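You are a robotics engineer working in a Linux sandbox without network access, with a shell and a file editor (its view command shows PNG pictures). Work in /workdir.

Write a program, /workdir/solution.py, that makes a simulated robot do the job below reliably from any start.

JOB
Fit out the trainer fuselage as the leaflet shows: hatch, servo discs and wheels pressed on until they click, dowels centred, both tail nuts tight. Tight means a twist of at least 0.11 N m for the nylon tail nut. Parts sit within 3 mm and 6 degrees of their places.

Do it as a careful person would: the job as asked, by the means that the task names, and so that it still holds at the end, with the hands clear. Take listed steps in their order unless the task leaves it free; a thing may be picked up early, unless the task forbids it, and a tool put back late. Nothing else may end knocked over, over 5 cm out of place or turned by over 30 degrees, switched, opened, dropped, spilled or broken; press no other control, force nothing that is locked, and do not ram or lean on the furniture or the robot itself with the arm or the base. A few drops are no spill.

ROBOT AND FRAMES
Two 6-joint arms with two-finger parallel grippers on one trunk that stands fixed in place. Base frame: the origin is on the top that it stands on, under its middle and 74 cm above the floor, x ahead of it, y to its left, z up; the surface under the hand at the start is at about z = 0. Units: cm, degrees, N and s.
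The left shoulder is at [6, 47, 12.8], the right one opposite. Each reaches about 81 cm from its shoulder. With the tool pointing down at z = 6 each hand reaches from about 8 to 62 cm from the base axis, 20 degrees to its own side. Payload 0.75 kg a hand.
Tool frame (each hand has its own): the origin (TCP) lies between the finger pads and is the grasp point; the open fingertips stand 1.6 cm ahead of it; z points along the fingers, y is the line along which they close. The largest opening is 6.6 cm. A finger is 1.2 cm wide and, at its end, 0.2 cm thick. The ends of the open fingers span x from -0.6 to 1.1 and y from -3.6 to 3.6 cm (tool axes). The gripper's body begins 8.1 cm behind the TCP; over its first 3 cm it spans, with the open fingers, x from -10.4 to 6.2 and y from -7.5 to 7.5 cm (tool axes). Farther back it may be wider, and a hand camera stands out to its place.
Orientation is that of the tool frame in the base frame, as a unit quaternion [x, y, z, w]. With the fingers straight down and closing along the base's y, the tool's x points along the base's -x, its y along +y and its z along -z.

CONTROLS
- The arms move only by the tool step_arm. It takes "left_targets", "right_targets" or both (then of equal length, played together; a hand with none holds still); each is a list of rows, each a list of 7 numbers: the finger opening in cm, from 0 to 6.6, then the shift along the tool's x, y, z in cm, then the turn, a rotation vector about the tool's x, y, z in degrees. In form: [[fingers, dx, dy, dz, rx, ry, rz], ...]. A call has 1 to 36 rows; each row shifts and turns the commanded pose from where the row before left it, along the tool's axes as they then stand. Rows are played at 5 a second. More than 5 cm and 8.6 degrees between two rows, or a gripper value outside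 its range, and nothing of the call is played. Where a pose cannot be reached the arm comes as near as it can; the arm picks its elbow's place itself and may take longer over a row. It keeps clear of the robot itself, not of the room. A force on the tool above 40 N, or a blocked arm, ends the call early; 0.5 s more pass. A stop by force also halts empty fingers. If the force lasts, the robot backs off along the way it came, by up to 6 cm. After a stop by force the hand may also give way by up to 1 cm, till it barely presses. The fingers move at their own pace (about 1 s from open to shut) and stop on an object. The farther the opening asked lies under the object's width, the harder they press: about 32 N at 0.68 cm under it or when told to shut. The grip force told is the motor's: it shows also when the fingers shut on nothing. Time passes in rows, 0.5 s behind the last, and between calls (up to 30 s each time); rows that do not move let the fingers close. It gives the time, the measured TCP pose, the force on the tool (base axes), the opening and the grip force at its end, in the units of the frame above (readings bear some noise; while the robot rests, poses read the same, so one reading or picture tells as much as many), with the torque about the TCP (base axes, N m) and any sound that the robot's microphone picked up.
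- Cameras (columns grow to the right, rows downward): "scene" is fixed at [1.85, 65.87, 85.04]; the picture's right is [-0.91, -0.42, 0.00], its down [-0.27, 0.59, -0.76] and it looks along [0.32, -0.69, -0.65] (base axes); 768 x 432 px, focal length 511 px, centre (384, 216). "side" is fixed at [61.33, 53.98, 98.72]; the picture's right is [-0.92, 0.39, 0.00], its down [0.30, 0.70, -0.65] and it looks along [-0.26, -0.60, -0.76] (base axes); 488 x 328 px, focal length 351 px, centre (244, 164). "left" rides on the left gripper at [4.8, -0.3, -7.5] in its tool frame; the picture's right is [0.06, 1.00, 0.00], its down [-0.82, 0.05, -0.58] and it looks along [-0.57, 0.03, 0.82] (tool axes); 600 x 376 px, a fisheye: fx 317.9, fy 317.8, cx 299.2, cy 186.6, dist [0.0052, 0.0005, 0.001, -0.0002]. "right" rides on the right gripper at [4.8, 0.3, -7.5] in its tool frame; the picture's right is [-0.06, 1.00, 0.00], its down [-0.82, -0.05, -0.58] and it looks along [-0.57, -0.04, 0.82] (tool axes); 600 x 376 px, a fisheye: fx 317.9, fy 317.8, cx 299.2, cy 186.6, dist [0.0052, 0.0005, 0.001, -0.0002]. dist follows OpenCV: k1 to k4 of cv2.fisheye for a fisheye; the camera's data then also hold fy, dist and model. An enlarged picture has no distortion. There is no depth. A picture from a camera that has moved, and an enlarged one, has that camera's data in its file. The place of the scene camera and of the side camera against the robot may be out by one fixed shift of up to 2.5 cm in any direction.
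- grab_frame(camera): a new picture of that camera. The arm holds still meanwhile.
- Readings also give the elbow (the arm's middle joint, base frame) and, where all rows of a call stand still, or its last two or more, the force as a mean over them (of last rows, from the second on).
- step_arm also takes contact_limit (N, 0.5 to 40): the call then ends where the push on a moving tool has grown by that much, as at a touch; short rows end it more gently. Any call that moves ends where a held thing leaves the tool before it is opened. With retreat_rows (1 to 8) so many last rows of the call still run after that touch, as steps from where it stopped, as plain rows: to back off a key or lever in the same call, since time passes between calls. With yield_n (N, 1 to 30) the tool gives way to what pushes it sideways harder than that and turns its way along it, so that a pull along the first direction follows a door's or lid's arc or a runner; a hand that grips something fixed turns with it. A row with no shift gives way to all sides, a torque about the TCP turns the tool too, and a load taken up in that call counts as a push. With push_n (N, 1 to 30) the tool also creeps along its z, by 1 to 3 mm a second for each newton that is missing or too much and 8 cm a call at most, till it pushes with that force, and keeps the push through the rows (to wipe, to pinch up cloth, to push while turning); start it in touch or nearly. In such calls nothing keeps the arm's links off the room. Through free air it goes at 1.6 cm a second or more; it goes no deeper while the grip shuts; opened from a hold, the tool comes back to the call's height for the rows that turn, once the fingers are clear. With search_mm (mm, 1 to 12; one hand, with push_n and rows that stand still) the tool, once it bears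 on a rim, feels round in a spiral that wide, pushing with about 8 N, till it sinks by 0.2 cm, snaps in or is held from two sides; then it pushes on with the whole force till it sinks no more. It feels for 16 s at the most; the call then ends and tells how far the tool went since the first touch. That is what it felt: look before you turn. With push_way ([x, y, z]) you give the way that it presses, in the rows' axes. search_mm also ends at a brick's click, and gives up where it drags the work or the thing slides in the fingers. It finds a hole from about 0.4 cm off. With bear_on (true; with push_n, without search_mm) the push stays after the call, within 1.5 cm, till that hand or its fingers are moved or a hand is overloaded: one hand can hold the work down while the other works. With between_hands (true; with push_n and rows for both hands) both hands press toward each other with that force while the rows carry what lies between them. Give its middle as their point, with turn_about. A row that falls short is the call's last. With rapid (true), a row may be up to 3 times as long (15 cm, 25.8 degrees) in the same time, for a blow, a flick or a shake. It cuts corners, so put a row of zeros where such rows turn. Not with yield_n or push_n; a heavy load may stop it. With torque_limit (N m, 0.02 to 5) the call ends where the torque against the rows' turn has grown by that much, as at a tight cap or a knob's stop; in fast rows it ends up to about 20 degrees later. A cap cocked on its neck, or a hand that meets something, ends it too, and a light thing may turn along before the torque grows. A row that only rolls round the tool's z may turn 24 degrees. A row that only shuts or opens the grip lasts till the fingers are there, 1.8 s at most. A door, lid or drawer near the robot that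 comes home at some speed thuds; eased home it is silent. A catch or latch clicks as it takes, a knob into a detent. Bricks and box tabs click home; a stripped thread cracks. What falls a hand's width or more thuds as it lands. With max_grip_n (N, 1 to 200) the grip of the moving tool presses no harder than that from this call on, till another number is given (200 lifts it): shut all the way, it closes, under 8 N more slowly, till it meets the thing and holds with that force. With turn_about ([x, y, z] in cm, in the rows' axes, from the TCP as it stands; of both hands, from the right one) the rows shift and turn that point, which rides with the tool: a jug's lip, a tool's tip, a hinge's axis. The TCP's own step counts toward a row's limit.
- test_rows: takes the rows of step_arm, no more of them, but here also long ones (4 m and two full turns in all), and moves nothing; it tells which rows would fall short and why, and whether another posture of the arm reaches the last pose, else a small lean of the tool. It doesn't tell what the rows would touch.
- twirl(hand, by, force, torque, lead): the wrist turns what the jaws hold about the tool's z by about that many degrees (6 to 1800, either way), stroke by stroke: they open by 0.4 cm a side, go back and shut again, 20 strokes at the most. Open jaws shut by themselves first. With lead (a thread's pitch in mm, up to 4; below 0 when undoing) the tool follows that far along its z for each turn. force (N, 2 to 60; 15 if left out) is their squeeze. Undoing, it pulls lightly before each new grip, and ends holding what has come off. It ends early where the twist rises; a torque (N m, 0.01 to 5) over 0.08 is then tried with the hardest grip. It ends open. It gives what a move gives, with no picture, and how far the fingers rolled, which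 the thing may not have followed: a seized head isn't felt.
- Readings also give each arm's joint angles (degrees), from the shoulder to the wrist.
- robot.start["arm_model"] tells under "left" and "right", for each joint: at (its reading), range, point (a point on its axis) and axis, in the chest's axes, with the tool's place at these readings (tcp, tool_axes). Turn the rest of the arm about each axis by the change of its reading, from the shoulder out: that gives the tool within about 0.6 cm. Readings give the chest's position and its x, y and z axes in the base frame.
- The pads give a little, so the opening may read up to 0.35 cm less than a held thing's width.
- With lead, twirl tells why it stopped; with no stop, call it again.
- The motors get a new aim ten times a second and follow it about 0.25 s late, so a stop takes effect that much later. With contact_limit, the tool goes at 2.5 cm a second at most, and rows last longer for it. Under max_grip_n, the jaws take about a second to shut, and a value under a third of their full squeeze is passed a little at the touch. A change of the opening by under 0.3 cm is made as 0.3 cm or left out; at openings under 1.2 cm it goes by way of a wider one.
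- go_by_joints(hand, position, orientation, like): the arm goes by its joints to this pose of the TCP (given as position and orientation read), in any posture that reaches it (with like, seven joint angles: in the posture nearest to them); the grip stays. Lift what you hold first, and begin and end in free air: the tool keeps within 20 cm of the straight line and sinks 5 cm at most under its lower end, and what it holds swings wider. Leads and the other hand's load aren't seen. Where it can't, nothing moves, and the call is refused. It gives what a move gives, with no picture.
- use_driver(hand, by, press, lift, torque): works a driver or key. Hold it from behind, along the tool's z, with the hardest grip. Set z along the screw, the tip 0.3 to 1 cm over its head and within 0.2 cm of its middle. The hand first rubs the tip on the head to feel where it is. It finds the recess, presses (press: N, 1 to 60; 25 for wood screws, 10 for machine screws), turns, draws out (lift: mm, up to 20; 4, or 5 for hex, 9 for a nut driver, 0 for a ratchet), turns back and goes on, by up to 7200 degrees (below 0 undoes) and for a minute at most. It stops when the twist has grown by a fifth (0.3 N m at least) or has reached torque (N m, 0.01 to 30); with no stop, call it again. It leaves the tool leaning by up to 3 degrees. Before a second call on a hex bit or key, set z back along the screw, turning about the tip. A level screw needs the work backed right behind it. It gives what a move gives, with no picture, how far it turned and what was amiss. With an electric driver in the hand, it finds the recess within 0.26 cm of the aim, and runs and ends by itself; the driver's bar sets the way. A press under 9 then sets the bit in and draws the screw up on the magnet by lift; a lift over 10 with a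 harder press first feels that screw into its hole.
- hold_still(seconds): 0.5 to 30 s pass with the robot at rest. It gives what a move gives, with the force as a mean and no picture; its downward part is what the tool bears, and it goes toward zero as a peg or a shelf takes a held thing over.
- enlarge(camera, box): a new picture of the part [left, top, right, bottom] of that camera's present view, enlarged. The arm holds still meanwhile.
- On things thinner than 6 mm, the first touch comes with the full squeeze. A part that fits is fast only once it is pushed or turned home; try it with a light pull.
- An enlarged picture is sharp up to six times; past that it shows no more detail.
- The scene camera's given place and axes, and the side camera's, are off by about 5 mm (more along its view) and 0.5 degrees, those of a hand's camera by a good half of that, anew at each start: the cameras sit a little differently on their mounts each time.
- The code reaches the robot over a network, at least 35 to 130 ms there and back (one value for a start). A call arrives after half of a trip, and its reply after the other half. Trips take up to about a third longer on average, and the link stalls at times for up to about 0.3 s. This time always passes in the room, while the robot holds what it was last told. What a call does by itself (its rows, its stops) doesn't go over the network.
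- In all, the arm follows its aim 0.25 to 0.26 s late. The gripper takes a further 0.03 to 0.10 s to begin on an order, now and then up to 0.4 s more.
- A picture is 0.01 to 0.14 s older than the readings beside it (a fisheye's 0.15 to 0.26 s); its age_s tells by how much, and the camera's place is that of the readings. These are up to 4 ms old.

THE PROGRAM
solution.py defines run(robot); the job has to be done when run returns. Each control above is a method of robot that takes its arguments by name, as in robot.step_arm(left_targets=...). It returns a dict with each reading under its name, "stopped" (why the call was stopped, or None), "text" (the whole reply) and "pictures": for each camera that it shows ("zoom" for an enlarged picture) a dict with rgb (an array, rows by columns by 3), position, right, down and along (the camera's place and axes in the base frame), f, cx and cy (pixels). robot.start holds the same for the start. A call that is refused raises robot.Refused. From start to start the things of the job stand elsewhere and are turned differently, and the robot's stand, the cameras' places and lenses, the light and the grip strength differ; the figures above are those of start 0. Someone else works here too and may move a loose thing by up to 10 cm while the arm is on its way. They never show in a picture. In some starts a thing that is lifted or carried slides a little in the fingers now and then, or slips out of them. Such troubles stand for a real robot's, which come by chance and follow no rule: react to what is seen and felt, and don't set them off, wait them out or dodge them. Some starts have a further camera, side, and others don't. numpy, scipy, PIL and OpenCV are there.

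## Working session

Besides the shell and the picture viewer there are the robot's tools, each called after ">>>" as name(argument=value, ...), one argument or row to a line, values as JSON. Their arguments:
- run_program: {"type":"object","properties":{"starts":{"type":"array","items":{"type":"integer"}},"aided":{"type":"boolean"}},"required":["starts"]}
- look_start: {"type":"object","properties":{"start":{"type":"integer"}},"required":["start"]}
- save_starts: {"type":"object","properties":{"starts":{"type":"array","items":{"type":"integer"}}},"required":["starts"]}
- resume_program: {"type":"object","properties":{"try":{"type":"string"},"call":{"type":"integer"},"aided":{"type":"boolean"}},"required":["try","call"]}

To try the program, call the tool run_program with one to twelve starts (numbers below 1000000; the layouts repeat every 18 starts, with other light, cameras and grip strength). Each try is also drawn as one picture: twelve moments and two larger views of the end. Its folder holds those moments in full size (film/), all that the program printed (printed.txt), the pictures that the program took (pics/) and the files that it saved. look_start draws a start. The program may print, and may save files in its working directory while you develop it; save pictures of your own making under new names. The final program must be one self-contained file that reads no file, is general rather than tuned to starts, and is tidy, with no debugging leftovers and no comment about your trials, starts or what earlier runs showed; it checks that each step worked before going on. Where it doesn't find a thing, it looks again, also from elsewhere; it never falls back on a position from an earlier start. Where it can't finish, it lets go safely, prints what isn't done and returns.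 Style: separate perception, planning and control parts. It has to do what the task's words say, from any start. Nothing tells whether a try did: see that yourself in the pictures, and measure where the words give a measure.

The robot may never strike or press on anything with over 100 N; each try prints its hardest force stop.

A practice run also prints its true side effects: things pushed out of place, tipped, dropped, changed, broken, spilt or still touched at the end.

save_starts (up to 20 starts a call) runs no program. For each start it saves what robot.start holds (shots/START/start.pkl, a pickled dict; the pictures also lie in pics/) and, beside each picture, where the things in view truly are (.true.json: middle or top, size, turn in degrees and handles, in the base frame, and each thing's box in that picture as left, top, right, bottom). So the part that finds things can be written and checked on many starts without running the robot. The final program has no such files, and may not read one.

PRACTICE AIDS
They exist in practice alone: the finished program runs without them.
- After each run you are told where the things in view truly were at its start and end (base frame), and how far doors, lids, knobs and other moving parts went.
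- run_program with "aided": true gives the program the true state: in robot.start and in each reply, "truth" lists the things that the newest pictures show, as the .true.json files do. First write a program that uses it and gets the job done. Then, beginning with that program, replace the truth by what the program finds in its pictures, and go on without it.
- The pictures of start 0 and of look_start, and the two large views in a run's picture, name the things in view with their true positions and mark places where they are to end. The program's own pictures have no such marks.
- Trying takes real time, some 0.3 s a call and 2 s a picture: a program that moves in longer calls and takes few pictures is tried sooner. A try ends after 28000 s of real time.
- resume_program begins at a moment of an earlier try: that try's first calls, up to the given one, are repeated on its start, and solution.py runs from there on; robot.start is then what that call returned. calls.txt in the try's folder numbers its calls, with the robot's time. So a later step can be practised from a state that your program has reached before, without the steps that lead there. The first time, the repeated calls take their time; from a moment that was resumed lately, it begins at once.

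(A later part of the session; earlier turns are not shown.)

```bash
cd /workdir && cat src/30_shapes.py src/32_parts.py src/40_fit.py
```

```text
# The fuselage's frame: origin on the table under the firewall, x towards the nose, y to the aircraft's left.
RIM, TRAY, BAY_FLOOR, TAIL_SEAT = 13.0, 11.4, 8.2, 13.2
POCKETS = ((-16.0, 1.55, 2.65), (-21.0, 1.45, 2.3), (-25.5, 1.05, 2.05), (-29.9, 1.05, 2.05), (-34.3, 1.05, 2.05))
DOWEL_HOLES, DOWEL_HEIGHT = (-13.4, -37.6), 12.1
STUD_X, STUD_Y, STUD_TOP = -55.35, 3.25, 15.45
AXLE_X, AXLE_Z, COLLAR_Y, AXLE_END = -9.5, 4.0, 8.8, 11.0
END_WALL, BACK_WALL, TAPE_LINE = -76.5, -30.5, 26.0


def fuselage_shape():
    tray = dict(z=(TRAY - 0.5, TRAY), colour="brown", faces=[(UP, "ply")])
    solids = [box(x, 7.2, (6, RIM), "ply") for x in ((-0.5, 0), (-12.5, -12), (-39, -38.5))]
    front = -12.5
    for x, half_length, half_width in POCKETS:
        solids.append(box((x + half_length, front), 7.2, **tray))
        front = x - half_length
        solids += [box((front, x + half_length), (side * half_width, side * 3.6), **tray) for side in (1, -1)]
    solids += [
        box((-38.5, front), 7.2, **tray),
        box((-23.5, -12.5), 7.2, (6, 9.9), "foam", traced=False),
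        box((-38.5, -23.5), 7.2, (6, 6.4), "foam", traced=False),
        box((-12, -0.5), 7.2, (6, BAY_FLOOR), "ply"),
        box((-2.5, -2.0), 4.3, (BAY_FLOOR, 8.9), "black"),
        box((-11.7, -11.2), 4.3, (BAY_FLOOR, 8.9), "black"),
        Solid([(x, side * y, z) for x, y, heights in ((-39, 4, (6, RIM)), (-59.3, 0.9, (11, 12.92)))
               for side in (1, -1) for z in heights], "red"),
        box((STUD_X - 3, STUD_X + 3), 9.04, (12.92, TAIL_SEAT), "ply"),
        box((-45.5, -1.5), 11.0, (0, 1), "brown"),
        rod(1.4, "z", (2.2, 0), (9, 14.4), "steel", sides=12, traced=False),
        box((0, 5.7), 3.6, (8, 11), "steel", traced=False),
        turned([(1.8, 5.7), (1.7, 6.85), (1.2, 8), (0.1, 9.2)], "x", (0, 10), "red", sides=16),
        prism([(-12.5, 10), (-6, 9), (6, 9), (12.5, 10), (6, 11), (-6, 11)], "x", (6.0, 6.8), "black", traced=False),
    ]
    for x in (-4.0, -32.5):
        solids.append(box((x - 0.75, x + 0.75), 8.0, (1, 6), "brown"))
        solids += [box((x - 0.75, x + 0.75), (side * 4.02, side * 5.2), (1, 8.5), "brown") for side in (1, -1)]
    for side in (1, -1):
        outward = np.array([0, side, 0])
        leg = (AXLE_X - 1.1, AXLE_X + 1.1)
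        solids += [
            box((-39, 0), (side * 3.6, side * 4.01), (6, RIM), "ply", faces=[(outward, "white"), (-outward, "lining")]),
            box((-39, 0), (side * 4.0, side * 4.015), (8.72, 10.62), "red"),
            box((-39, 0), (side * 4.0, side * 4.015), (7.88, 8.32), "navy"),
            box((-5.23, -2.0), (side * 2.12, side * 2.63), (BAY_FLOOR, 8.9), "black"),
            box((-11.7, -8.46), (side * 2.12, side * 2.63), (BAY_FLOOR, 8.9), "black"),
            turned([(0.2, TAIL_SEAT), (0.2, STUD_TOP - 0.15), (0.11, STUD_TOP)], "z", (STUD_X, side * STUD_Y), "steel", sides=12),
            prism([(side * 3.5, 6.1), (side * 8.5, 5.13), (side * 8.5, 4.83), (side * 3.5, 5.8)], "x", leg, "steel"),
            box(leg, (side * 8.2, side * 8.5), (3.0, 5.13), "steel"),
            rod(0.5, "y", (AXLE_X, AXLE_Z), (side * 8.5, side * COLLAR_Y), "steel", sides=16),
            turned([(0.19, side * COLLAR_Y), (0.19, side * (AXLE_END - 0.2)), (0.1, side * AXLE_END)], "y", (AXLE_X, AXLE_Z),
                   "steel", sides=12),
        ]
        solids += [rod(0.35, "y", (x, DOWEL_HEIGHT), (side * 3.595, side * 4.015), "hole") for x in DOWEL_HOLES]
    return solids


def bench_shape():
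    """The table, the walls, the leaflets' stands and the other kit beyond the tape."""
    easel = [(-14.5, 0), (-14.5, 9), (-27, 41), (BACK_WALL, 41), (BACK_WALL, 0)]
    return [
        box((-90, 90), (-50, 70), (-9, 0), "mat"), box((-99, END_WALL), (-50, 90), (0, 120), "lining"),
        box((-90, 90), (-50, BACK_WALL), (0, 120), "lining"), prism(easel, "x", (-59.5, -16), "white"),
        prism(easel, "x", (35, 80), "white"), box((TAPE_LINE + 2.5, 80), (-14, 22), (0, 4), "beech"),
        box((34, 80), (-14, 22), (0, 9), "black")]


class Kind:
    """A sort of thing. Its frame lies under its middle, x forward; it looks the same after `period` degrees about z.
    `mark` is the colour by which it is first noticed; `stand` is what it is laid out on, at the height `raised`."""

    def __init__(self, name, solids, mark, period=360, stand=(), raised=0.0):
        self.name, self.solids, self.mark, self.period = name, solids, COLOUR_NAMES.index(mark), period
        self.stand, self.rests = stand, [shift(z=raised)]
        self.points = np.vstack([solid.points for solid in solids])
        self.centre = (self.points.min(0) + self.points.max(0)) / 2
        self.radius = np.linalg.norm(self.points - self.centre, axis=1).max()
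        self.marked_area = max(ConvexHull(solid.points[:, :2]).volume for solid in solids if solid.colour == mark)


def mirrored(outline):
    return [(x, side * y) for x, y in outline for side in (1, -1)]


def bore(radius, centre, top):
    return rod(radius, "z", centre, (top - 0.1, top + 0.004), "hole", sides=16)


SHAFT_Y, SHAFT_TOP, FLANGE = 1.0, 4.2, 2.62
WHEEL_RADIUS, WHEEL_HALF_WIDTH, DOWEL_HALF_LENGTH = 2.75, 0.87, 5.8
TYRE = [(WHEEL_RADIUS - 0.6 + 0.6 * np.cos(a), WHEEL_HALF_WIDTH * np.sin(a)) for a in np.radians(np.arange(-90, 91, 22.5))]

FUSELAGE = Kind("fuselage", fuselage_shape(), "red")
TANK = Kind("tank", [
    box(8.6, 4, (0, 3.8), "cream", 0.6), rod(0.87, "x", (0, 2.38), (4.3, 4.8), "black"),
    prism([(2.41, 0), (1.01, 0.8), (1.01, -0.8)], "z", (3.7, 3.804), "red"),
    *[rod(0.16, "x", (y, 2.35), (4.3, 5.6), "brass", sides=8) for y in (0.4, -0.4)]], "cream")
HATCH = Kind("hatch", [
    box(12.4, 8, (0.48, 0.96), "red", 0.18), box(3.4, 1.6, (0.7, 2.2), "white", 0.26),
    box(10.8, 6.9, (0, 0.48), "ply", traced=False)], "red", 180)
PACK = Kind("battery pack", [box(3, 5.2, (0, 2.8), "yellow", 0.37)], "yellow", 180)
RECEIVER = Kind("receiver", [box(2.8, 4.5, (0, 1.8), "slate", 0.18), box(2.2, 3.8, (1.7, 1.82), "white")], "white", 180)
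SERVO = Kind("servo", [
    box(2, 4, (0, 3.6), "blue", 0.15), box(1.9, 5.4, (FLANGE, 2.83), "blue"), rod(0.8, "z", (0, SHAFT_Y), (3.5, 3.8), "blue"),
    turned([(0.26, 3.8), (0.26, 4.12), (0.2, SHAFT_TOP)], "z", (0, SHAFT_Y), "brass", sides=12)], "blue")
DISC = Kind("servo disc", [
    turned([(1.16, 0.38), (1.2, 0.42), (1.2, 0.8), (1.16, 0.84)], "z", (0, 0), "white", sides=32),
    rod(0.6, "z", (0, 0), (0, 0.38), "white"), turned([(0.3, 0.84), (0.24, 0.92)], "z", (0, 0), "steel", sides=16)], "white", 0)
DOWEL = Kind("dowel", [
    turned([(0.22, -DOWEL_HALF_LENGTH), (0.3, -5.68), (0.3, 5.68), (0.22, DOWEL_HALF_LENGTH)], "y", (0, 0), "beech", sides=12)],
    "beech", 180, [box(2, (side * 3, side * 4.1), (-1.9, -0.1), "rack") for side in (1, -1)] + [box(3.3, 8.2, (-1.9, -1.6), "rack")], 1.9)
TAILPLANE = Kind("tailplane", [
    prism(mirrored([(4.3, 0), (2.1, 12), (0.9, 13), (-2.5, 13), (-3.3, 12.2)]), "z", (0, 0.6), "white"),
    *[box((-3.2, 2.0), (side * 8.6, side * 11.4), (0.5, 0.604), "red") for side in (1, -1)],
    *[bore(0.26, (0, side * STUD_Y), 0.6) for side in (1, -1)]], "white", 360, [box(4, 16, (-1.8, 0), "rack")], 1.8)
FIN = Kind("fin", [
    box(4, 9, (0, 0.4), "brown", faces=[(UP, "ply")]),
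    prism([(4.0, 0.4), (-0.2, 10.4), (-1.2, 11.2), (-3.6, 11.2), (-4.4, 10), (-3.8, 0.4)], "y", 0.52, "red"),
    box((-3.9, 0.5), 0.53, (6.78, 8.2), "white"), *[bore(0.26, (0, side * STUD_Y), 0.4) for side in (1, -1)]], "red")
NUT = Kind("tail nut", [rod(0.9, "z", (0, 0), (0, 1.1), "black"), bore(0.24, (0, 0), 1.1)], "black", 0)
WHEEL = Kind("wheel", [
    turned(TYRE, "y", (0, 0), "black"), rod(1.48, "y", (0, 0), 1.75, "lining"), rod(0.25, "y", (0, 0), 1.76, "hole", sides=12)],
    "black", 180, [box(4.2, 2.9, (-3.05, -2.15), "rack"), box(8.6, 3.7, (-3.05, -2.75), "rack")], 3.05)


def finger_shape(opening):
    """Both fingers in the tool's frame."""
    root = [(-1.93, 0.49, -3.2), (1.73, 0.28, -3.2), (-2.1, 2.3, -3.2), (1.78, 2.36, -3.2)]
    tip = [(x, y, 1.6) for x in (-0.14, 0.87) for y in (-0.016, 0.15)]
    bulge = [(-2.57, 0.67, -5), (-2.57, 2.7, -5), (2.62, 0.8, -4.45), (2.62, 2.63, -4.45), (2.8, 0.8, -5.2), (2.8, 2.7, -5.2)]
    bulge += [(x, y, -8) for x in (-2, 2) for y in (0.45, 2.7)]
    return [Solid([(x, side * (y + opening / 2), z) for x, y, z in points], "black")
            for side in (1, -1) for points in (root + tip, root + bulge)]


def gripper_shape():
    """The gripper behind the fingers: rail, camera and its stalk, motor, the block on its back, and the wrist."""
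    extents = [((-3, 2.8), 15, (-10.4, -8)), ((2.8, 6.2), 2.8, (-9.7, -7.2)), ((-4, 1.5), 3.6, (-17, -10)),
               ((-11, -4), 5, (-14, -9.7)), (8, 8, (-24, -14))]
    return [box(*extent, "black") for extent in extents]

# ======================================================================================================
# PERCEPTION: fitting the outline of a shape to pictures
# ======================================================================================================
class Picture:
    """A distortion-free picture with its lens data and the camera's pose as it is read."""

    def __init__(self, data):
        self.rgb, self.f, self.centre = data["rgb"], float(data["f"]), np.array([data["cx"], data["cy"]]) - 0.5
        self.size = np.array(self.rgb.shape[1::-1])
        axes = Rotation.from_matrix(np.array([data["right"], data["down"], data["along"]]).T).as_matrix()
        self.camera = pose(data["position"], axes)
        self.levels = {}

    def project(self, points):
        return points[..., :2] / np.maximum(points[..., 2:], 1e-3) * self.f + self.centre

    def rays(self, pixels):
        return np.concatenate([(pixels - self.centre) / self.f, np.ones(pixels.shape[:-1] + (1,))], axis=-1)

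    def contains(self, pixels, margin=0):
        return np.all((pixels >= margin) & (pixels <= self.size - 1 - margin), axis=-1)

    def read(self, pixels, blur):
        """Colours at these pixels (rows x columns x 2) of the picture blurred by that much."""
        if blur not in self.levels:
            self.levels[blur] = cv2.GaussianBlur(self.rgb.astype(np.float32), (0, 0), blur)
        return cv2.remap(self.levels[blur], pixels.astype(np.float32), None, cv2.INTER_LINEAR, borderMode=cv2.BORDER_REPLICATE)


def tone(log_colours):
    """Log colours as brightness and two hue values, the hue weighted as the more dependable."""
    return log_colours @ np.array([[0.33, 0.9, 0.5], [0.34, -0.9, 0.5], [0.33, 0.0, -1.0]], np.float32)


class Outline:
    """Points on the visible edges of solids (given in the camera's frame), with the change of colour due at each."""

    def __init__(self, picture, solids, count, scale=1.0):
        ends, source = [np.zeros((0, 2, 3))], [np.zeros((0, 3), int)]
        for index, solid in enumerate(solids):
            if solid.traced:
                facing = (solid.planes[:, 3] > 0)[solid.sides]
                pairs = solid.ends[(facing[:, 0] != facing[:, 1]) | (solid.sharp & facing[:, 0])]
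                ends.append(solid.points[pairs])
                source.append(np.c_[np.full(len(pairs), index), pairs])
        ends, source = np.concatenate(ends), np.concatenate(source)
        low, high = self.clipped(picture, ends)
        along = ends[:, 1] - ends[:, 0]
        first, last = ends[:, 0] + low[:, None] * along, ends[:, 0] + high[:, None] * along
        chord = picture.project(last) - picture.project(first)
        length = np.linalg.norm(chord, axis=1) * (high > low)
        total = np.r_[0, np.cumsum(length)]
        marks = np.arange(1.0, total[-1], max(2.5 * scale, total[-1] / (3 * count)))
        edge = np.searchsorted(total, marks) - 1
        share = (marks - total[edge]) / length[edge]
        share = share * first[edge, 2] / (share * first[edge, 2] + (1 - share) * last[edge, 2])
        share = low[edge] + share * (high - low)[edge]
        points = ends[edge, 0] + share[:, None] * along[edge]
        pixels, normals = picture.project(points), unit(chord[edge] @ [[0, 1], [-1, 0]])
        rays = picture.rays(np.concatenate([pixels, pixels + 1.2 * scale * normals, pixels - 1.2 * scale * normals]))
        depth, paint, face = (np.array(np.split(a, 3)) for a in cast(solids, rays))
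        depth = np.minimum(depth, 1e3)
        gap = np.abs(np.sum(face[1] * (rays[2 * len(points):] * depth[2][:, None] - points), axis=1))
        crease = (np.sum(face[1] * face[2], axis=1) < 0.7) | (gap > 0.3)
        visible = (depth[0] > points[:, 2] - 0.04) & (depth[1:].min(0) > points[:, 2] - 0.5)
        keep = visible & ((paint[1] != paint[2]) | crease)
        change = tone(LOG_COLOURS[paint[1]] - LOG_COLOURS[paint[2]]) * [0.6, 1, 1]
        contrast = np.linalg.norm(change, axis=1)
        self.known = ((contrast > 0.12) & ~CHANGEABLE[paint[1]] & ~CHANGEABLE[paint[2]])[keep]
        self.weight = np.where(self.known, np.clip(0.5 + contrast[keep], 0, 1), 0.45)
        self.change, self.source, self.share = unit(change)[keep], source[edge][keep], share[keep]
        self.picture, self.points, self.pixels, self.normals = picture, points[keep], pixels[keep], normals[keep]

    @staticmethod
    def clipped(picture, ends):
        """The stretch of each edge that lies in the picture."""
        (left, top, _), (right, bottom, _) = picture.rays(np.array([[3.0, 3.0], picture.size - 4.0]))
        inside = ends @ np.array([[1, 0, -left], [-1, 0, right], [0, 1, -top], [0, -1, bottom]]).T
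        slope = inside[:, 1] - inside[:, 0]
        slope[slope == 0] = 1e-12
        crossing = -inside[:, 0] / slope
        return np.where(slope > 0, crossing, 0).max(1).clip(0, 1), np.where(slope < 0, crossing, 1).min(1).clip(0, 1)

    def gradient(self):
        """Pixels that each point moves across its edge, per centimetre along the camera's axes."""
        flat = self.normals * self.picture.f / self.points[:, 2:]
        return np.c_[flat, -np.sum(flat * self.points[:, :2], axis=1) / self.points[:, 2]]

    def jacobian(self):
        gradient = self.gradient()
        return np.c_[gradient, np.cross(self.points, gradient)]

    def response(self, reach, scale):
        """How much the picture looks like the due edge at whole steps of `scale` pixels to either side."""
        steps = np.arange(-reach - 1, reach + 2) * scale
        pixels = self.pixels[:, None] + steps[:, None] * self.normals[:, None]
        tangent = (self.normals @ [[0, 1], [-1, 0]])[:, None] * scale
        colours = sum(self.picture.read(pixels + side * tangent, 0.7 * scale) for side in (-1, 0, 1)) / 3
        rise = tone((colours[:, 2:] - colours[:, :-2]) / (colours[:, 1:-1].mean(2, keepdims=True) + 20))
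        plain = tone(colours[:, 2:] - colours[:, :-2])
        signed = np.einsum("ijk,ik->ij", rise, self.change)
        size = np.linalg.norm(rise, axis=2)
        strength = np.where(self.known[:, None], np.maximum(signed, 0.12 * size), size)
        sharpness = np.linalg.norm(plain, axis=2)
        return strength / (strength + 0.07) * self.picture.contains(pixels[:, 1:-1], 1), sharpness


class Evidence:
    """The edges found across an outline's points: for each point, the best few offsets and their scores."""

    def __init__(self, outline, reach, scale):
        score, sharpness = outline.response(reach, scale)
        middle, before, after = sharpness[:, 1:-1], sharpness[:, :-2], sharpness[:, 2:]
        peaks = np.where((middle >= before) & (middle > after), score[:, 1:-1], 0)
        peaks = np.clip((peaks - 0.15) / 0.7, 0, 1)
        order = np.argsort(-peaks, axis=1)[:, :8]
        take = lambda values: np.take_along_axis(values, order, 1)
        vertex = 0.5 * (take(before) - take(after)) / np.minimum(take(before + after - 2 * middle), -1e-6)
        self.offsets = (order + 1 - reach + vertex.clip(-0.5, 0.5)) * scale
        self.scores = take(peaks)

    def match(self, predicted, width):
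        """For each point the edge that goes best with the predicted offset, and how well."""
        merit = self.scores * np.exp(-0.5 * ((self.offsets - predicted[:, None]) / width[:, None]) ** 2)
        best, rows = merit.argmax(1), np.arange(len(merit))
        return self.offsets[rows, best], merit[rows, best]


class Fit:
    """A pose in the camera's frame, its covariance, and the share of the outline that the pictures bear out."""

    def __init__(self, found, covariance, quality=0.0, count=0, surprise=0.0):
        self.pose, self.covariance, self.quality, self.count, self.surprise = found, covariance, quality, count, surprise

    def spread(self, point):
        """Deviation of the place of a point of the shape, in centimetres."""
        return np.sqrt(np.trace(carried(self.covariance, shift(*-apply(self.pose, point)))[:3, :3]))


def search(design, evidence, weight, scale):
    """Promising starts, in units of the prior's deviations, from a grid over its most telling directions."""
    _, sizes, axes = np.linalg.svd(design, full_matrices=False)
    sizes = sizes / np.sqrt(len(design))
    step = 1.5 * scale
    while np.prod(2 * np.floor(2.8 * sizes / step) + 1) > 6000:
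        step *= 1.15
    ticks = [np.arange(-n, n + 1) * step / max(size, 1e-9) for size in sizes for n in [int(2.8 * size / step)]]
    grid = np.array(list(itertools.product(*ticks))) @ axes
    grid = grid[np.sum(grid ** 2, axis=1) < 13]
    some = np.arange(0, len(design), 1 + len(design) // 300)
    reach = int(np.abs(evidence.offsets).max() / scale) + 3
    offsets = np.arange(-reach, reach + 1) * scale
    field = (evidence.scores[some, :, None] * np.exp(-0.5 * ((evidence.offsets[some, :, None] - offsets) / step) ** 2)).max(1)
    cells = np.rint(grid @ design[some].T / scale).astype(int).clip(-reach, reach) + reach
    merit = field[np.arange(len(some)), cells] @ weight[some] / weight[some].sum() - 0.003 * np.sum(grid ** 2, axis=1)
    starts = []
    for index in np.argsort(-merit)[:200]:
        if len(starts) < 6 and all(np.sqrt(np.mean((design @ (grid[index] - s)) ** 2)) > 2 * step for s in starts):
            starts.append(grid[index])
    return starts, step


def settle(design, evidence, weight, start, prior_offset, widths, noise):
    """Robust least squares from a start; gives the step, its information matrix and each point's merit."""
    step = start
    for width in widths:
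        offsets, merit = evidence.match(design @ step, width * np.ones(len(design)))
        share = weight * merit / noise ** 2
        information = design.T @ (design * share[:, None]) + np.eye(len(step))
        step = np.linalg.solve(information, design.T @ (share * offsets) - prior_offset)
    return step, information, evidence.match(design @ step, widths[-1] * np.ones(len(design)))[1]


def fit(pictures, solids, guess, covariance, others=(), count=450):
    """Fits solids to pictures taken from one place. `guess` is their pose in the camera's frame, `covariance` that of
    a twist in that frame, and `others` are solids in that frame which may hide them or lie behind them."""
    values, vectors = np.linalg.eigh(covariance)
    root = vectors * np.sqrt(np.maximum(values, 1e-14))
    others = placed(others, np.eye(4), traced=False)
    found, state, left, result = guess, np.zeros(6), np.eye(6), Fit(guess, covariance)
    calm = 0
    for _ in range(9):
        scene = placed(solids, found) + others
        outlines = [o for o in (Outline(p, scene, count) for p in pictures) if len(o.points)]
        if sum(len(o.points) for o in outlines) < 15:
            return Fit(guess, covariance)
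        design = np.vstack([o.jacobian() for o in outlines]) @ root
        motion = np.sqrt(np.mean(np.sum((design @ left) ** 2, axis=1)))
        scale = 1 if motion < 6 else 2 if motion < 20 else 3 if motion < 40 else 5
        reach = int(np.clip(3.2 * motion / scale + 4, 5, 60))
        parts = [Evidence(o, reach, scale) for o in outlines]
        evidence, weight = parts[0], np.concatenate([o.weight for o in outlines])
        evidence.offsets, evidence.scores = np.vstack([e.offsets for e in parts]), np.vstack([e.scores for e in parts])
        noise = 0.35 * scale * np.sqrt(max(1.0, len(design) / 40))
        starts, width = search(design @ left, evidence, weight, scale) if motion > 2 else ([np.zeros(6)], 1.5)
        widths = np.geomspace(1.3 * width, 0.9 * scale, 7)
        trials = [settle(design, evidence, weight, left @ start, state, widths, noise) for start in starts]
        step, information, merit = max(trials, key=lambda t: t[2] @ weight / weight.sum() - 0.004 * np.sum((state + t[0]) ** 2))
        state = state + step
        found = twist_pose(root @ step) @ found
        moved = np.sqrt(np.mean((design @ step) ** 2))
        result = Fit(found, root @ np.linalg.inv(information) @ root.T, merit @ weight / weight.sum(), len(design), np.linalg.norm(state))
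        calm = calm + 1 if scale == 1 and moved < 1.0 else 0
        if calm >= 2 or (calm and moved < 0.25):
            break
        left = left * min(0.6, max(0.3 * moved, 0.7 * scale) / max(motion, 1e-6))
    return result
```

```bash
cd /workdir && cat src/42_detect.py src/44_calibration.py
```

```text
# ======================================================================================================
# PERCEPTION: noticing things by their colours
# ======================================================================================================
WORK_AREA = np.array([[END_WALL, BACK_WALL], [TAPE_LINE + 2, 46]])


def within(points, area):
    return np.all((points[..., :2] > area[0]) & (points[..., :2] < area[1]), axis=-1)


class Colouring:
    """How much each pixel looks like each colour of the kit, once the light is judged from the mat."""

    def __init__(self, picture, camera, hiding=()):
        """`camera` is the camera's pose over the table; what the solids `hiding` (in its frame) cover is left out."""
        self.picture, self.camera, self.palette, self.maps = picture, camera, tone(LOG_COLOURS), {}
        self.clear = np.ones(picture.rgb.shape[:2], np.uint8)
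        for solid in hiding:
            if solid.points[:, 2].max() > 1:
                corners = picture.project(np.maximum(solid.points, [-np.inf, -np.inf, 1]))
                cv2.fillConvexPoly(self.clear, cv2.convexHull(corners.astype(np.int32)), 0)
        tones = tone(np.log(cv2.GaussianBlur(picture.rgb.astype(np.float32), (0, 0), 1.0) + 20))
        coarse = tones[::6, ::6]
        spots = self.spot(np.stack(np.meshgrid(*[np.arange(0, n, 6) for n in picture.size]), axis=-1), 0)
        table = within(spots, WORK_AREA) & (self.clear[::6, ::6] > 0)
        mat = self.commonest(coarse[table] if table.sum() > 200 else coarse.reshape(-1, 3), self.palette[0])
        bare = np.exp(-0.5 * np.sum(((coarse - mat) / [0.3, 0.03, 0.04]) ** 2, axis=2))
        light = cv2.GaussianBlur(bare[..., None] * (coarse - mat), (0, 0), 9) / (cv2.GaussianBlur(bare, (0, 0), 9)[..., None] + 0.02)
        change = tones - cv2.resize((mat + light).astype(np.float32), tuple(picture.size))
        self.tones = change + self.palette[0].astype(np.float32)
        bright, green, blue = np.moveaxis(cv2.GaussianBlur(change, (0, 0), 1.0), -1, 0)
        misfit = (bright / np.where(bright > 0, 0.3, 0.9)) ** 2 + (green / 0.05) ** 2 + (blue / np.where(blue > 0, 0.08, 0.25)) ** 2
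        self.ground = 1 / (1 + misfit ** 3)

    def spot(self, pixels, height):
        """Where the rays through these pixels come down to that height."""
        rays = self.picture.rays(pixels) @ self.camera[:3, :3].T
        return self.camera[:3, 3] + rays * (height - self.camera[2, 3]) / np.minimum(rays[..., 2:], -1e-3)

    @staticmethod
    def commonest(tones, usual):
        trials, voters = tones[::1 + len(tones) // 200], tones[::1 + len(tones) // 1500]
        votes = np.exp(-0.5 * np.sum(((trials[:, None] - voters) / [0.15, 0.025, 0.03]) ** 2, axis=2)).sum(1)
        best = trials[np.argmax(votes * np.exp(-0.5 * np.sum(((trials - usual) / [0.6, 0.1, 0.25]) ** 2, axis=1)))]
        weights = np.exp(-0.5 * np.sum(((tones - best) / [0.2, 0.03, 0.04]) ** 2, axis=1))
        return weights @ tones / weights.sum()

    def likeness(self, colour):
        """From 0 to 1 for each pixel; the more a colour stands out from the mat, the more it may vary."""
        if colour not in self.maps:
            contrast = np.abs(self.palette[colour] - self.palette[0])
            spread = np.array([0.2, 0.05, 0.06]) + [0.25, 0.22, 0.22] * np.r_[contrast[0], [np.hypot(*contrast[1:])] * 2]
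            misfit = ((self.tones - self.palette[colour]) / (spread * (2.2 if CHANGEABLE[colour] else 1))).astype(np.float32)
            self.maps[colour] = (1 - self.ground) / (1 + (np.einsum("ijk,ijk->ij", misfit, misfit) / 5) ** 3)
        return self.maps[colour]


class Template:
    """The colours due at points of a thing, as seen from a place, and the points round it that lie off it."""

    def __init__(self, kind, eye, count=200):
        view = pose(eye, Rotation.align_vectors([kind.centre - eye], [UP])[0].as_matrix())
        corners = apply(inverse(view), kind.points)
        flat, distance = corners[:, :2] / corners[:, 2:], np.linalg.norm(kind.centre - eye)
        rim = 0.6 / distance
        low, high = flat.min(0) - 1.2 * rim, flat.max(0) + 1.2 * rim
        step = min(np.sqrt(np.prod(high - low)) / 24, 0.5 / distance)
        grid = np.stack(np.meshgrid(np.arange(low[0], high[0], step), np.arange(low[1], high[1], step)), axis=-1)
        rays = np.c_[grid.reshape(-1, 2), np.ones(grid[..., 0].size)]
        depth, paint, _ = cast(placed(kind.solids, inverse(view)), rays)
        hit = np.isfinite(depth)
        gap, nearest = ndimage.distance_transform_edt(~hit.reshape(grid.shape[:2]), return_indices=True)
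        nearest = np.ravel_multi_index(nearest, gap.shape).ravel()
        groups = np.where(hit, paint + 1, 0)
        keep = np.nonzero((gap.ravel() * step <= rim * 1.01) & ~(hit & DULL[paint]))[0]
        chance = np.bincount(groups[keep])[groups[keep]] ** -0.5
        keep = RANDOM.choice(keep, count, p=chance / chance.sum())
        self.points = apply(view, rays[keep] * depth[nearest[keep], None])
        self.colours, self.inside = paint[nearest[keep]], hit[keep]

    def scores(self, colouring, poses, least_seen=0.85):
        """From 0 to 1, for the thing at each of these poses over the table."""
        picture, views = colouring.picture, inverse(colouring.camera) @ poses
        pixels = picture.project(self.points @ views[:, :3, :3].transpose(0, 2, 1) + views[:, None, :3, 3])
        columns, rows = np.moveaxis(np.rint(pixels).clip(0, picture.size - 1).astype(int), -1, 0)
        seen = picture.contains(pixels) & (colouring.clear[rows, columns] > 0)
        likeness = np.empty(seen.shape)
        for colour in np.unique(self.colours):
            some = self.colours == colour
            likeness[:, some] = colouring.likeness(colour)[rows[:, some], columns[:, some]]
        inside, outside = seen & self.inside, seen & ~self.inside
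        filled = np.sum(likeness * inside, axis=1) / (inside.sum(1) + 1)
        spilt = np.sum((0.6 * likeness + 0.4 - 0.4 * colouring.ground[rows, columns]) * outside, axis=1) / (outside.sum(1) + 1)
        return filled * (1 - spilt) * np.minimum(1, seen.mean(1) / least_seen)


def on_table(places):
    """Poses from rows of x, y and heading."""
    poses = np.tile(np.eye(4), (len(places), 1, 1))
    poses[:, :3, :3] = Rotation.from_rotvec(np.radians(places[:, 2:]) * UP).as_matrix()
    poses[:, :2, 3] = places[:, :2]
    return poses


def climb(score, place, spread):
    """A random search for the best x, y and heading near a place, in steps along the thing's own axes."""
    for shrink in (1, 1, 0.7, 0.5, 0.35, 0.2):
        steps = RANDOM.normal(size=(50, 3)) * (RANDOM.random((50, 3)) < 0.6) * spread * shrink
        places = np.vstack([place, place + apply(spin("z", place[2]), steps)])
        values = score(places)
        place = places[values.argmax()]
    return values.max(), place


def blobs(colouring, colour, area):
    """Pixels where about that many square pixels of a colour lie together."""
    likeness = colouring.likeness(colour) * colouring.clear
    _, _, stats, centres = cv2.connectedComponentsWithStats((likeness > 0.5).astype(np.uint8))
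    misfit = np.abs(np.log(stats[1:, cv2.CC_STAT_AREA] / area))
    found = [centres[1 + i] for i in np.argsort(misfit)[:10] if misfit[i] < 1.5]
    small, width = cv2.resize(likeness, None, fx=0.25, fy=0.25, interpolation=cv2.INTER_AREA), np.sqrt(area) / 12
    peaks = cv2.GaussianBlur(small, (0, 0), width) - cv2.GaussianBlur(small, (0, 0), 2.5 * width)
    rows, columns = np.nonzero((peaks == ndimage.maximum_filter(peaks, 2 * int(2 * width) + 1)) & (peaks > 0.15))
    for index in np.argsort(-peaks[rows, columns])[:5]:
        pixel = np.array([columns[index], rows[index]]) * 4 + 1.5
        if all(np.linalg.norm(pixel - other) > 0.5 * np.sqrt(area) for other in found):
            found.append(pixel)
    return found


def notice(kind, rest, colouring):
    """Scores and poses of what looks like this kind, lying on the table in that way."""
    camera, eye, found = colouring.camera, colouring.camera[:3, 3], []
    height = apply(rest, kind.centre)[2]
    area = kind.marked_area * (colouring.picture.f * camera[2, 2] / (eye[2] - height)) ** 2
    for pixel in blobs(colouring, kind.mark, area):
        spot = colouring.spot(pixel, height)
        if not within(spot, WORK_AREA):
            continue
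        trials = []
        for turn in np.arange(0, kind.period or 1, 20 if kind.radius < 5 else 12):
            start = shift(*spot[:2]) @ spin("z", turn) @ rest
            template = Template(kind, apply(inverse(start), eye))
            score = lambda places, template=template: template.scores(colouring, on_table(places) @ rest)
            marks = apply(start, template.points[template.inside & (template.colours == kind.mark)])
            if len(marks):
                marks = np.vstack([marks.mean(0), marks[:24]])
                moves = colouring.spot(pixel, marks[:, 2:]) - marks
                places = np.c_[spot[:2] + moves[:, :2], np.full(len(marks), turn)]
                values = score(places)
                trials.append((values.max(), score, places[values.argmax()]))
        spread = np.r_[0.2 + 0.07 * np.ptp(apply(rest, kind.points), axis=0)[:2], 6]
        best = [climb(score, place, spread) for value, score, place in sorted(trials, key=lambda t: -t[0])[:4] if value > 0.15]
        found += [(value, on_table(place[None])[0] @ rest) for value, place in best if value > 0.35]
    return sorted(found, key=lambda f: -f[0])


def notice_fuselage(colouring, reach, hiding=()):
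    """The pose of what looks most like the fuselage, or like a good part of it, within an x, y and heading."""
    ticks = [np.arange(-size, size + 0.1, step) for size, step in zip(reach, (1.5, 1.5, 4))]
    places, view = np.array(list(itertools.product(*ticks))), inverse(colouring.camera)
    template = Template(FUSELAGE, FUSELAGE.centre + 100 * unit(colouring.camera[:3, 3] - FUSELAGE.centre), 600)
    score = lambda some: template.scores(colouring, on_table(some), 0.25)
    values = np.concatenate([score(some) for some in np.array_split(places, 1 + len(places) // 300)])
    found = []
    for _ in range(5):
        start = places[values.argmax()]
        values[np.linalg.norm(places[:, :2] - start[:2], axis=1) < 3.1] = 0
        value, place = climb(score, start, np.array([0.8, 0.8, 1.5]))
        where = on_table(place[None])[0]
        leeway = doubt(0.4, 2) + doubt([1, 1, 0.5], [0, 0, 2], view @ where @ pose(FUSELAGE.centre))
        found.append((value * fit([colouring.picture], FUSELAGE.solids, view @ where, leeway, hiding).quality, where))
    return max(found, key=lambda f: f[0])[1]


# ======================================================================================================
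# PERCEPTION: where the hands truly are. From here on, poses are in the fuselage's frame.
# ======================================================================================================
SIDES = ("left", "right")


def read_pose(readings, side):
    return pose(readings[side + "_position"], Rotation.from_quat(readings[side + "_orientation"]).as_matrix())


def twist_spread(centimetres, degrees):
    return np.r_[[centimetres] * 3, [np.radians(degrees)] * 3]


class Calibration:
    """A Kalman filter over the fuselage's x, y and heading and, for each arm, its joint offsets, its camera's mount,
    its footing, and a remainder that holds only near the posture in which it was seen."""
    OFFSETS, MOUNT, FOOTING, REMAINDER = np.arange(24).reshape(4, 6)
    ARM_SPREAD = np.r_[0.8, 0.4, 0.4, 2.5, 2.5, 2.5, twist_spread(0.3, 0.3), twist_spread(0.1, 0.12), twist_spread(0.06, 0.13)]

    def __init__(self, start):
        self.arms = {side: Kinematics(start, side) for side in SIDES}
        self.drawn_mounts = {side: inverse(read_pose(start, side)) @ Picture(start["pictures"][side]).camera for side in SIDES}
        self.first = {"left": 3, "right": 27}
        self.postures = {side: np.zeros(6) for side in SIDES}
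        self.state = np.r_[42.0, 12.0, 90.0, np.zeros(48)]
        self.covariance = np.diag(np.r_[1.5, 1.5, 2, self.ARM_SPREAD, self.ARM_SPREAD] ** 2)

    @property
    def fuselage(self):
        """Its pose in the robot's base frame."""
        return shift(*self.state[:2]) @ spin("z", self.state[2])

    def move_fuselage(self, change):
        found = self.fuselage @ change
        self.state[:3] = *found[:2, 3], heading(found)

    def value(self, side, part):
        return self.state[self.first[side] + part]

    def mount(self, side):
        return twist_pose(self.value(side, self.MOUNT)) @ self.drawn_mounts[side]

    def base(self, side):
        shoulder = pose(self.arms[side].shoulder)
        return inverse(self.fuselage) @ shoulder @ twist_pose(self.value(side, self.FOOTING)) @ inverse(shoulder)

    def links(self, side, joints):
        """The true frames of the joints and, last, of the tool, at these joint readings."""
        frames = self.base(side) @ np.array(self.arms[side].frames(joints + self.value(side, self.OFFSETS)))
        frames[-1] = frames[-1] @ twist_pose(self.value(side, self.REMAINDER))
        return frames

    def tool(self, side, joints):
        return self.links(side, joints)[-1]

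    def joints(self, side, tools):
        """The joint readings at which the tool truly has these poses."""
        bare = inverse(self.base(side)) @ tools @ inverse(twist_pose(self.value(side, self.REMAINDER)))
        return self.arms[side].solve(bare) - self.value(side, self.OFFSETS)

    def arrive(self, side, joints):
        """Lets the remainder fade with the way that the arm has gone."""
        kept = np.exp(-np.linalg.norm(joints - self.postures[side]) / 60)
        slots, self.postures[side] = self.first[side] + self.REMAINDER, joints
        self.state[slots] *= kept
        self.covariance[slots] *= kept
        self.covariance[:, slots] *= kept
        self.covariance[slots, slots] += (1 - kept ** 2) * self.ARM_SPREAD[self.REMAINDER] ** 2

    def scene_effect(self, side, joints):
        """How a change of the state moves the fuselage and the table in the camera's frame."""
        arm, tool = self.arms[side], self.fuselage @ self.tool(side, joints)
        effect = np.zeros((6, len(self.state)))
        effect[:, :3] = adjoint(pose(self.fuselage[:3, 3]))[:, [0, 1, 5]] * [1, 1, np.radians(1)]
        effect[:, self.first[side]:][:, :24] = -np.c_[
            arm.twists(joints + self.value(side, self.OFFSETS)), adjoint(tool), adjoint(pose(arm.shoulder)), adjoint(tool)]
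        return adjoint(inverse(tool @ self.mount(side))) @ effect

    def finger_effect(self, side):
        effect = np.zeros((6, len(self.state)))
        effect[:, self.first[side] + self.MOUNT] = -adjoint(inverse(self.mount(side)))
        return effect

    def spread(self, effect):
        return effect @ self.covariance @ effect.T

    def learn(self, effect, guess, prior, found):
        """Takes in a fit that began from this guess and covariance."""
        gain = self.covariance @ effect.T @ np.linalg.inv(prior)
        self.state = self.state + gain @ pose_twist(found.pose @ inverse(guess))
        self.covariance = self.covariance + gain @ (found.covariance - prior) @ gain.T
        self.covariance += np.diag(np.r_[0, 0, 0, 0.01 * self.ARM_SPREAD, 0.01 * self.ARM_SPREAD] ** 2)
```

```bash
cd /workdir && cat src/46_scene.py dev/common.py dev/det.py
```

```text
# ======================================================================================================
# PERCEPTION: the things on the bench, and what one picture tells about them
# ======================================================================================================
KIT = {TANK: 1, HATCH: 1, PACK: 1, RECEIVER: 1, SERVO: 3, DISC: 3, DOWEL: 2, TAILPLANE: 1, FIN: 1, NUT: 2, WHEEL: 2}
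BENCH = [solid.prepare() for solid in bench_shape()]
OVERHEAD = [solid for solid in FUSELAGE.solids if solid.points[:, 2].min() > 2.5]


class Thing:
    def __init__(self, kind, where, merit=1.0):
        self.kind, self.pose, self.merit = kind, where, merit

    @property
    def centre(self):
        return apply(self.pose, self.kind.centre)

    def solids(self):
        return placed(self.kind.solids, self.pose)

    def footprint(self):
        return cv2.convexHull(apply(self.pose, self.kind.points)[:, :2].astype(np.float32))

    def overlaps(self, other):
        if np.linalg.norm(self.centre - other.centre) > self.kind.radius + other.kind.radius:
            return False
        first, second = self.footprint(), other.footprint()
        return cv2.intersectConvexConvex(first, second)[0] > 0.15 * min(cv2.contourArea(first), cv2.contourArea(second))


class Scene:
    def __init__(self):
        self.loose, self.fitted, self.stands = [], [], []

    def solids(self, without=None):
        return self.stands + [solid for thing in self.loose + self.fitted if thing is not without for solid in thing.solids()]

    def missing(self, kind):
        return KIT[kind] - sum(thing.kind is kind for thing in self.loose + self.fitted)

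    def adopt(self, candidates):
        """Takes the likeliest of these for the things that are missing; each place is explained only once."""
        adopted = []
        for thing in sorted(candidates, key=lambda c: -c.merit * c.kind.radius ** 0.15):
            if self.missing(thing.kind) and not any(thing.overlaps(other) for other in self.loose):
                self.loose.append(thing)
                adopted.append(thing)
        return adopted


class Sight:
    """A picture from a hand's camera."""

    def __init__(self, calibration, side, data, opening):
        self.calibration, self.side, self.picture, self.opening = calibration, side, Picture(data), opening
        self.joints = calibration.arms[side].solve(self.picture.camera @ inverse(calibration.drawn_mounts[side]))
        calibration.arrive(side, self.joints)
        self.carried = []

    @property
    def camera(self):
        return self.calibration.tool(self.side, self.joints) @ self.calibration.mount(self.side)

    def hand(self):
        """The fingers and their load, in the camera's frame."""
        return placed(finger_shape(self.opening) + self.carried, inverse(self.calibration.mount(self.side)))

    def colouring(self, hiding=()):
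        return Colouring(self.picture, self.camera, self.hand() + placed(hiding, inverse(self.camera)))

    def teach(self, effect, solids, guess, noise, others, least):
        prior = self.calibration.spread(effect) + noise
        found = fit([self.picture], solids, guess, prior, others)
        good = found.quality > least and found.count > 60 and found.surprise < 6.5
        if good:
            self.calibration.learn(effect, guess, prior, found)
        return good

    def fix_on_fingers(self):
        guess = inverse(self.calibration.mount(self.side))
        return self.teach(self.calibration.finger_effect(self.side), finger_shape(self.opening), guess, doubt(0.03, 0.1), [], 0.5)

    def fix_on_fuselage(self, others=(), least=0.55):
        effect, guess = self.calibration.scene_effect(self.side, self.joints), inverse(self.camera)
        return self.teach(effect, FUSELAGE.solids, guess, doubt(0.02, 0.06), self.hand() + placed(others, guess), least)

    def measure(self, thing, covariance, others=()):
        """Fits a thing that is not held; `covariance` is that of its pose, in the fuselage's frame."""
        view = inverse(self.camera)
        prior = carried(covariance, view) + self.calibration.spread(self.calibration.scene_effect(self.side, self.joints))
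        found = fit([self.picture], thing.kind.solids, view @ thing.pose, prior,
                    self.hand() + placed(FUSELAGE.solids + list(others), view), 300)
        found.pose, found.covariance = self.camera @ found.pose, carried(found.covariance, self.camera)
        return found

    def measure_held(self, kind, hold, covariance, others=()):
        """Fits a held thing; its pose `hold` and the covariance are in the tool's frame."""
        mount, self.carried = self.calibration.mount(self.side), []
        found = fit([self.picture], kind.solids, inverse(mount) @ hold, carried(covariance, inverse(mount)),
                    self.hand() + placed(FUSELAGE.solids + list(others), inverse(self.camera)))
        found.pose, found.covariance = mount @ found.pose, carried(found.covariance, mount)
        self.carried = placed(kind.solids, found.pose if found.quality > 0.5 else hold)
        return found

    def candidates(self, kinds):
        """What may be things of these kinds on the table."""
        colouring, found = self.colouring(OVERHEAD), []
        for kind in kinds:
            for rest in kind.rests:
                tried = []
                for score, where in notice(kind, rest, colouring):
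                    thing, turn = Thing(kind, where), heading(where @ inverse(rest))
                    if any(np.linalg.norm(thing.centre - at) < 0.8 and abs(wrap(turn - way, kind.period or 1)) < 30 for at, way in tried):
                        continue
                    tried.append((thing.centre, turn))
                    seen = self.measure(thing, doubt([0.3, 0.3, 0.03], [0.3, 0.3, 6 if kind.period else 0.1], pose(thing.centre)))
                    if seen.quality > 0.5 and score * seen.quality > 0.3:
                        found.append(Thing(kind, seen.pose, score * seen.quality))
        return found
import sys,glob,pickle,time,json,os
from PIL import Image
for f in sorted(glob.glob('/workdir/src/*.py')): exec(compile(open(f).read(),f,'exec'))
np.set_printoptions(precision=2,suppress=True,linewidth=220)
def draw(pic,solids,others=(),col=(255,0,255),img=None,count=900):
    img=pic.rgb.copy() if img is None else img
    o=Outline(pic,list(solids)+placed(others,np.eye(4),False),count)
    for p,k in zip(o.pixels,o.known):
        x,y=np.rint(p).astype(int); img[y,x]=col if k else (0,255,255)
    return img
def sheet(ims,out,cols=3,scale=1,rot=True):
    if os.path.exists(out): os.remove(out)
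    ims=[np.ascontiguousarray(i[::-1,::-1]) if rot else i for i in ims]
    h=max(i.shape[0] for i in ims); w=max(i.shape[1] for i in ims); rows=(len(ims)+cols-1)//cols
    M=np.zeros((rows*h,cols*w,3),np.uint8)
    for k,i in enumerate(ims): M[k//cols*h:k//cols*h+i.shape[0],k%cols*w:k%cols*w+i.shape[1]]=i
    if scale!=1: M=cv2.resize(M,None,fx=scale,fy=scale,interpolation=cv2.INTER_AREA)
    Image.fromarray(M).save(out)
class NS(dict):
    __getattr__=dict.__getitem__
def rtool(r,h): return pose(r[h+'_position'],Rotation.from_quat(r[h+'_orientation']).as_matrix())
def bundle(build,P,sig,pics,poses,widths,pose_doubt=(1,3),others=None,prior_poses=None,verbose=True):
    "poses: camera<-model for each picture (list of lists of pictures allowed)"
    P=NS(P); P0=dict(P); names=[n for n in P if sig.get(n,sig['*'])>0]; sg=np.array([sig.get(n,sig['*']) for n in names]); poses=list(poses)
    for width in widths:
        sol=build(P); base=[s.points for s in sol]; off=np.r_[0,np.cumsum([len(b) for b in base])]; B=np.vstack(base)
        D=np.array([(np.vstack([s.points for s in build(NS({**P,n:P[n]+1e-4}))])-B)/1e-4 for n in names])
        A=[];E=[];W=[]
        for k,(pl,T) in enumerate(zip(pics,poses)):
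            pl=pl if isinstance(pl,list) else [pl]; Js=[];es=[];ws=[]
            for pic in pl:
                o=Outline(pic,placed(sol,T)+(placed(others[k],np.eye(4),False) if others else []),1500)
                if len(o.points)<5: continue
                d=D[:,off[o.source[:,0]]+o.source[:,1]]*(1-o.share)[:,None]+D[:,off[o.source[:,0]]+o.source[:,2]]*o.share[:,None]
                Jp=np.einsum('nij,ij->in',d,o.gradient()@T[:3,:3]); sc=1 if width<4 else 2
                Js.append(np.c_[Jp,o.jacobian()]); es.append(Evidence(o,int(3*width/sc+3),sc)); ws.append(o.weight)
            ev=es[0]; ev.offsets,ev.scores=np.vstack([e.offsets for e in es]),np.vstack([e.scores for e in es])
            A.append(np.vstack(Js)); E.append(ev); W.append(np.concatenate(ws))
        n=len(names); N=n+6*len(pics); x=np.zeros(N)
        for it in range(6):
            H=np.zeros((N,N)); g=np.zeros(N); H[:n,:n]=np.diag(1/sg**2); g[:n]=np.array([P0[m]-P[m] for m in names])/sg**2; q=[]
            for k in range(len(pics)):
                ix=np.r_[np.arange(n),n+6*k+np.arange(6)]
                offs,mer=E[k].match(A[k]@x[ix],np.full(len(A[k]),width)); w=W[k]*mer/(width**2+1)
                H[np.ix_(ix,ix)]+=A[k].T@(A[k]*w[:,None]); g[ix]+=A[k].T@(w*offs)
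                if prior_poses:
                    I=np.linalg.inv(prior_poses[k][1]); H[np.ix_(ix[n:],ix[n:])]+=I; g[ix[n:]]+=I@pose_twist(prior_poses[k][0]@inverse(poses[k]))
                else: H[ix[n:],ix[n:]]+=1/np.diag(doubt(*pose_doubt))
                q.append(mer@W[k]/W[k].sum())
            x=np.linalg.solve(H,g)
        for m,d in zip(names,x): P[m]+=d
        poses=[twist_pose(x[n+6*k:n+6*k+6])@T for k,T in enumerate(poses)]
    sd=np.sqrt(np.diag(np.linalg.inv(H)))
    if verbose:
        print('quality',np.array(q)); print(', '.join(f'{m}={P[m]:.3f}'+(f'(±{s:.2f})' if s>0.02 else '') for m,s in zip(names,sd)))
    return P,poses
def survey(n):
    f=glob.glob(f'/workdir/runs/01[34]_start{n}/log.pkl')
    return pickle.load(open(f[0],'rb')) if f else None
def startof(n): return pickle.load(open(f'/workdir/shots/{n}/start.pkl','rb'))
def truthof(n):
    out={}
    for f in glob.glob(f'/workdir/shots/{n}/pics/*.true.json'):
        for t in json.load(open(f))['things']: out[(t['name'],*t['centre'])]=t
    return list(out.values())
ORIGIN={0:(44,2.5),1:(39,7.5),2:(39,17.5),3:(39,17.5),4:(44,2.5),5:(44,12.5),6:(39,17.5),7:(39,12.5),8:(39,17.5),9:(44,12.5),10:(44,12.5),11:(44,12.5),12:(44,12.5),13:(39,17.5),14:(44,17.5),15:(44,12.5),16:(39,17.5),17:(44,12.5)}
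NAMES={'fuel tank':TANK,'receiver pack':PACK,'radio receiver':RECEIVER,'tray servo':SERVO,'wing dowel':DOWEL,'tailplane':TAILPLANE,'tail fin':FIN,'tank hatch':HATCH,'servo disc':DISC,'nylon tail nut':NUT}
def truepose(t):
    k=NAMES[t['name']]; R=spin('z',t['yaw']+180); c=apply(R,k.centre); return shift(t['centre'][0]-c[0],t['centre'][1]-c[1])@R@k.rests[0]
def fusof(n): return shift(*ORIGIN[n%18])@spin('z',90)
exec(open('/workdir/dev/common.py').read())
def sights(n):
    L=survey(n); s=startof(n); cal=Calibration(s); p=Picture(s['pictures']['scene'])
    W=notice_fuselage(Colouring(p,inverse(cal.fuselage)@p.camera),(24,15,20)); cal.move_fuselage(W); print(n,(cal.state[:2]-ORIGIN[n]).round(1),end=' '); S=[]
    for k in (5,6,4,7,3,2,1,0):
        l=L[k]; g=Sight(cal,l['hand'],l['pic'],l['r'][l['hand']+'_gripper_width']); S.append(g)
        if k in(5,3): g.fix_on_fingers()
        if k==5: cal.move_fuselage(notice_fuselage(g.colouring(),(9,6,4),g.hand()))
        g.fix_on_fuselage()
    return cal,S
if __name__=='__main__':
  for n in map(int,sys.argv[1:]):
    t0=time.time(); cal,S=sights(n); tr=[Thing(NAMES[t['name']],inverse(fusof(n))@truepose(t)) for t in truthof(n)]
    C=[c for g in S for c in g.candidates(KIT)]; sc=Scene(); sc.adopt(C); o=[]; E=[]
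    for t in sc.loose:
        if t.kind is WHEEL: o.append(f'W({t.centre[0]:.0f},{t.centre[1]:.0f},{heading(t.pose):.0f}){t.merit:.2f}'); continue
        u=min([u for u in tr if u.kind is t.kind],key=lambda u:np.linalg.norm(u.centre-t.centre),default=None)
        if u is None: continue
        d=np.linalg.norm(u.centre-t.centre); a=abs(wrap(heading(u.pose)-heading(t.pose),t.kind.period or 1))
        if d>1 or a>8: o.append(f'BAD {t.kind.name}({t.centre[0]:.0f},{t.centre[1]:.0f}) {t.merit:.2f} d{d:.1f} a{a:.0f}')
        else:
            E.append(t.centre-u.centre)
            if t.merit<.5: o.append(f'weak {t.kind.name} {t.merit:.2f}')
    print(n,round(time.time()-t0),'s',np.mean(E,0),np.std(E,0),[k.name for k in KIT if sc.missing(k)],' '.join(o),flush=True)
```

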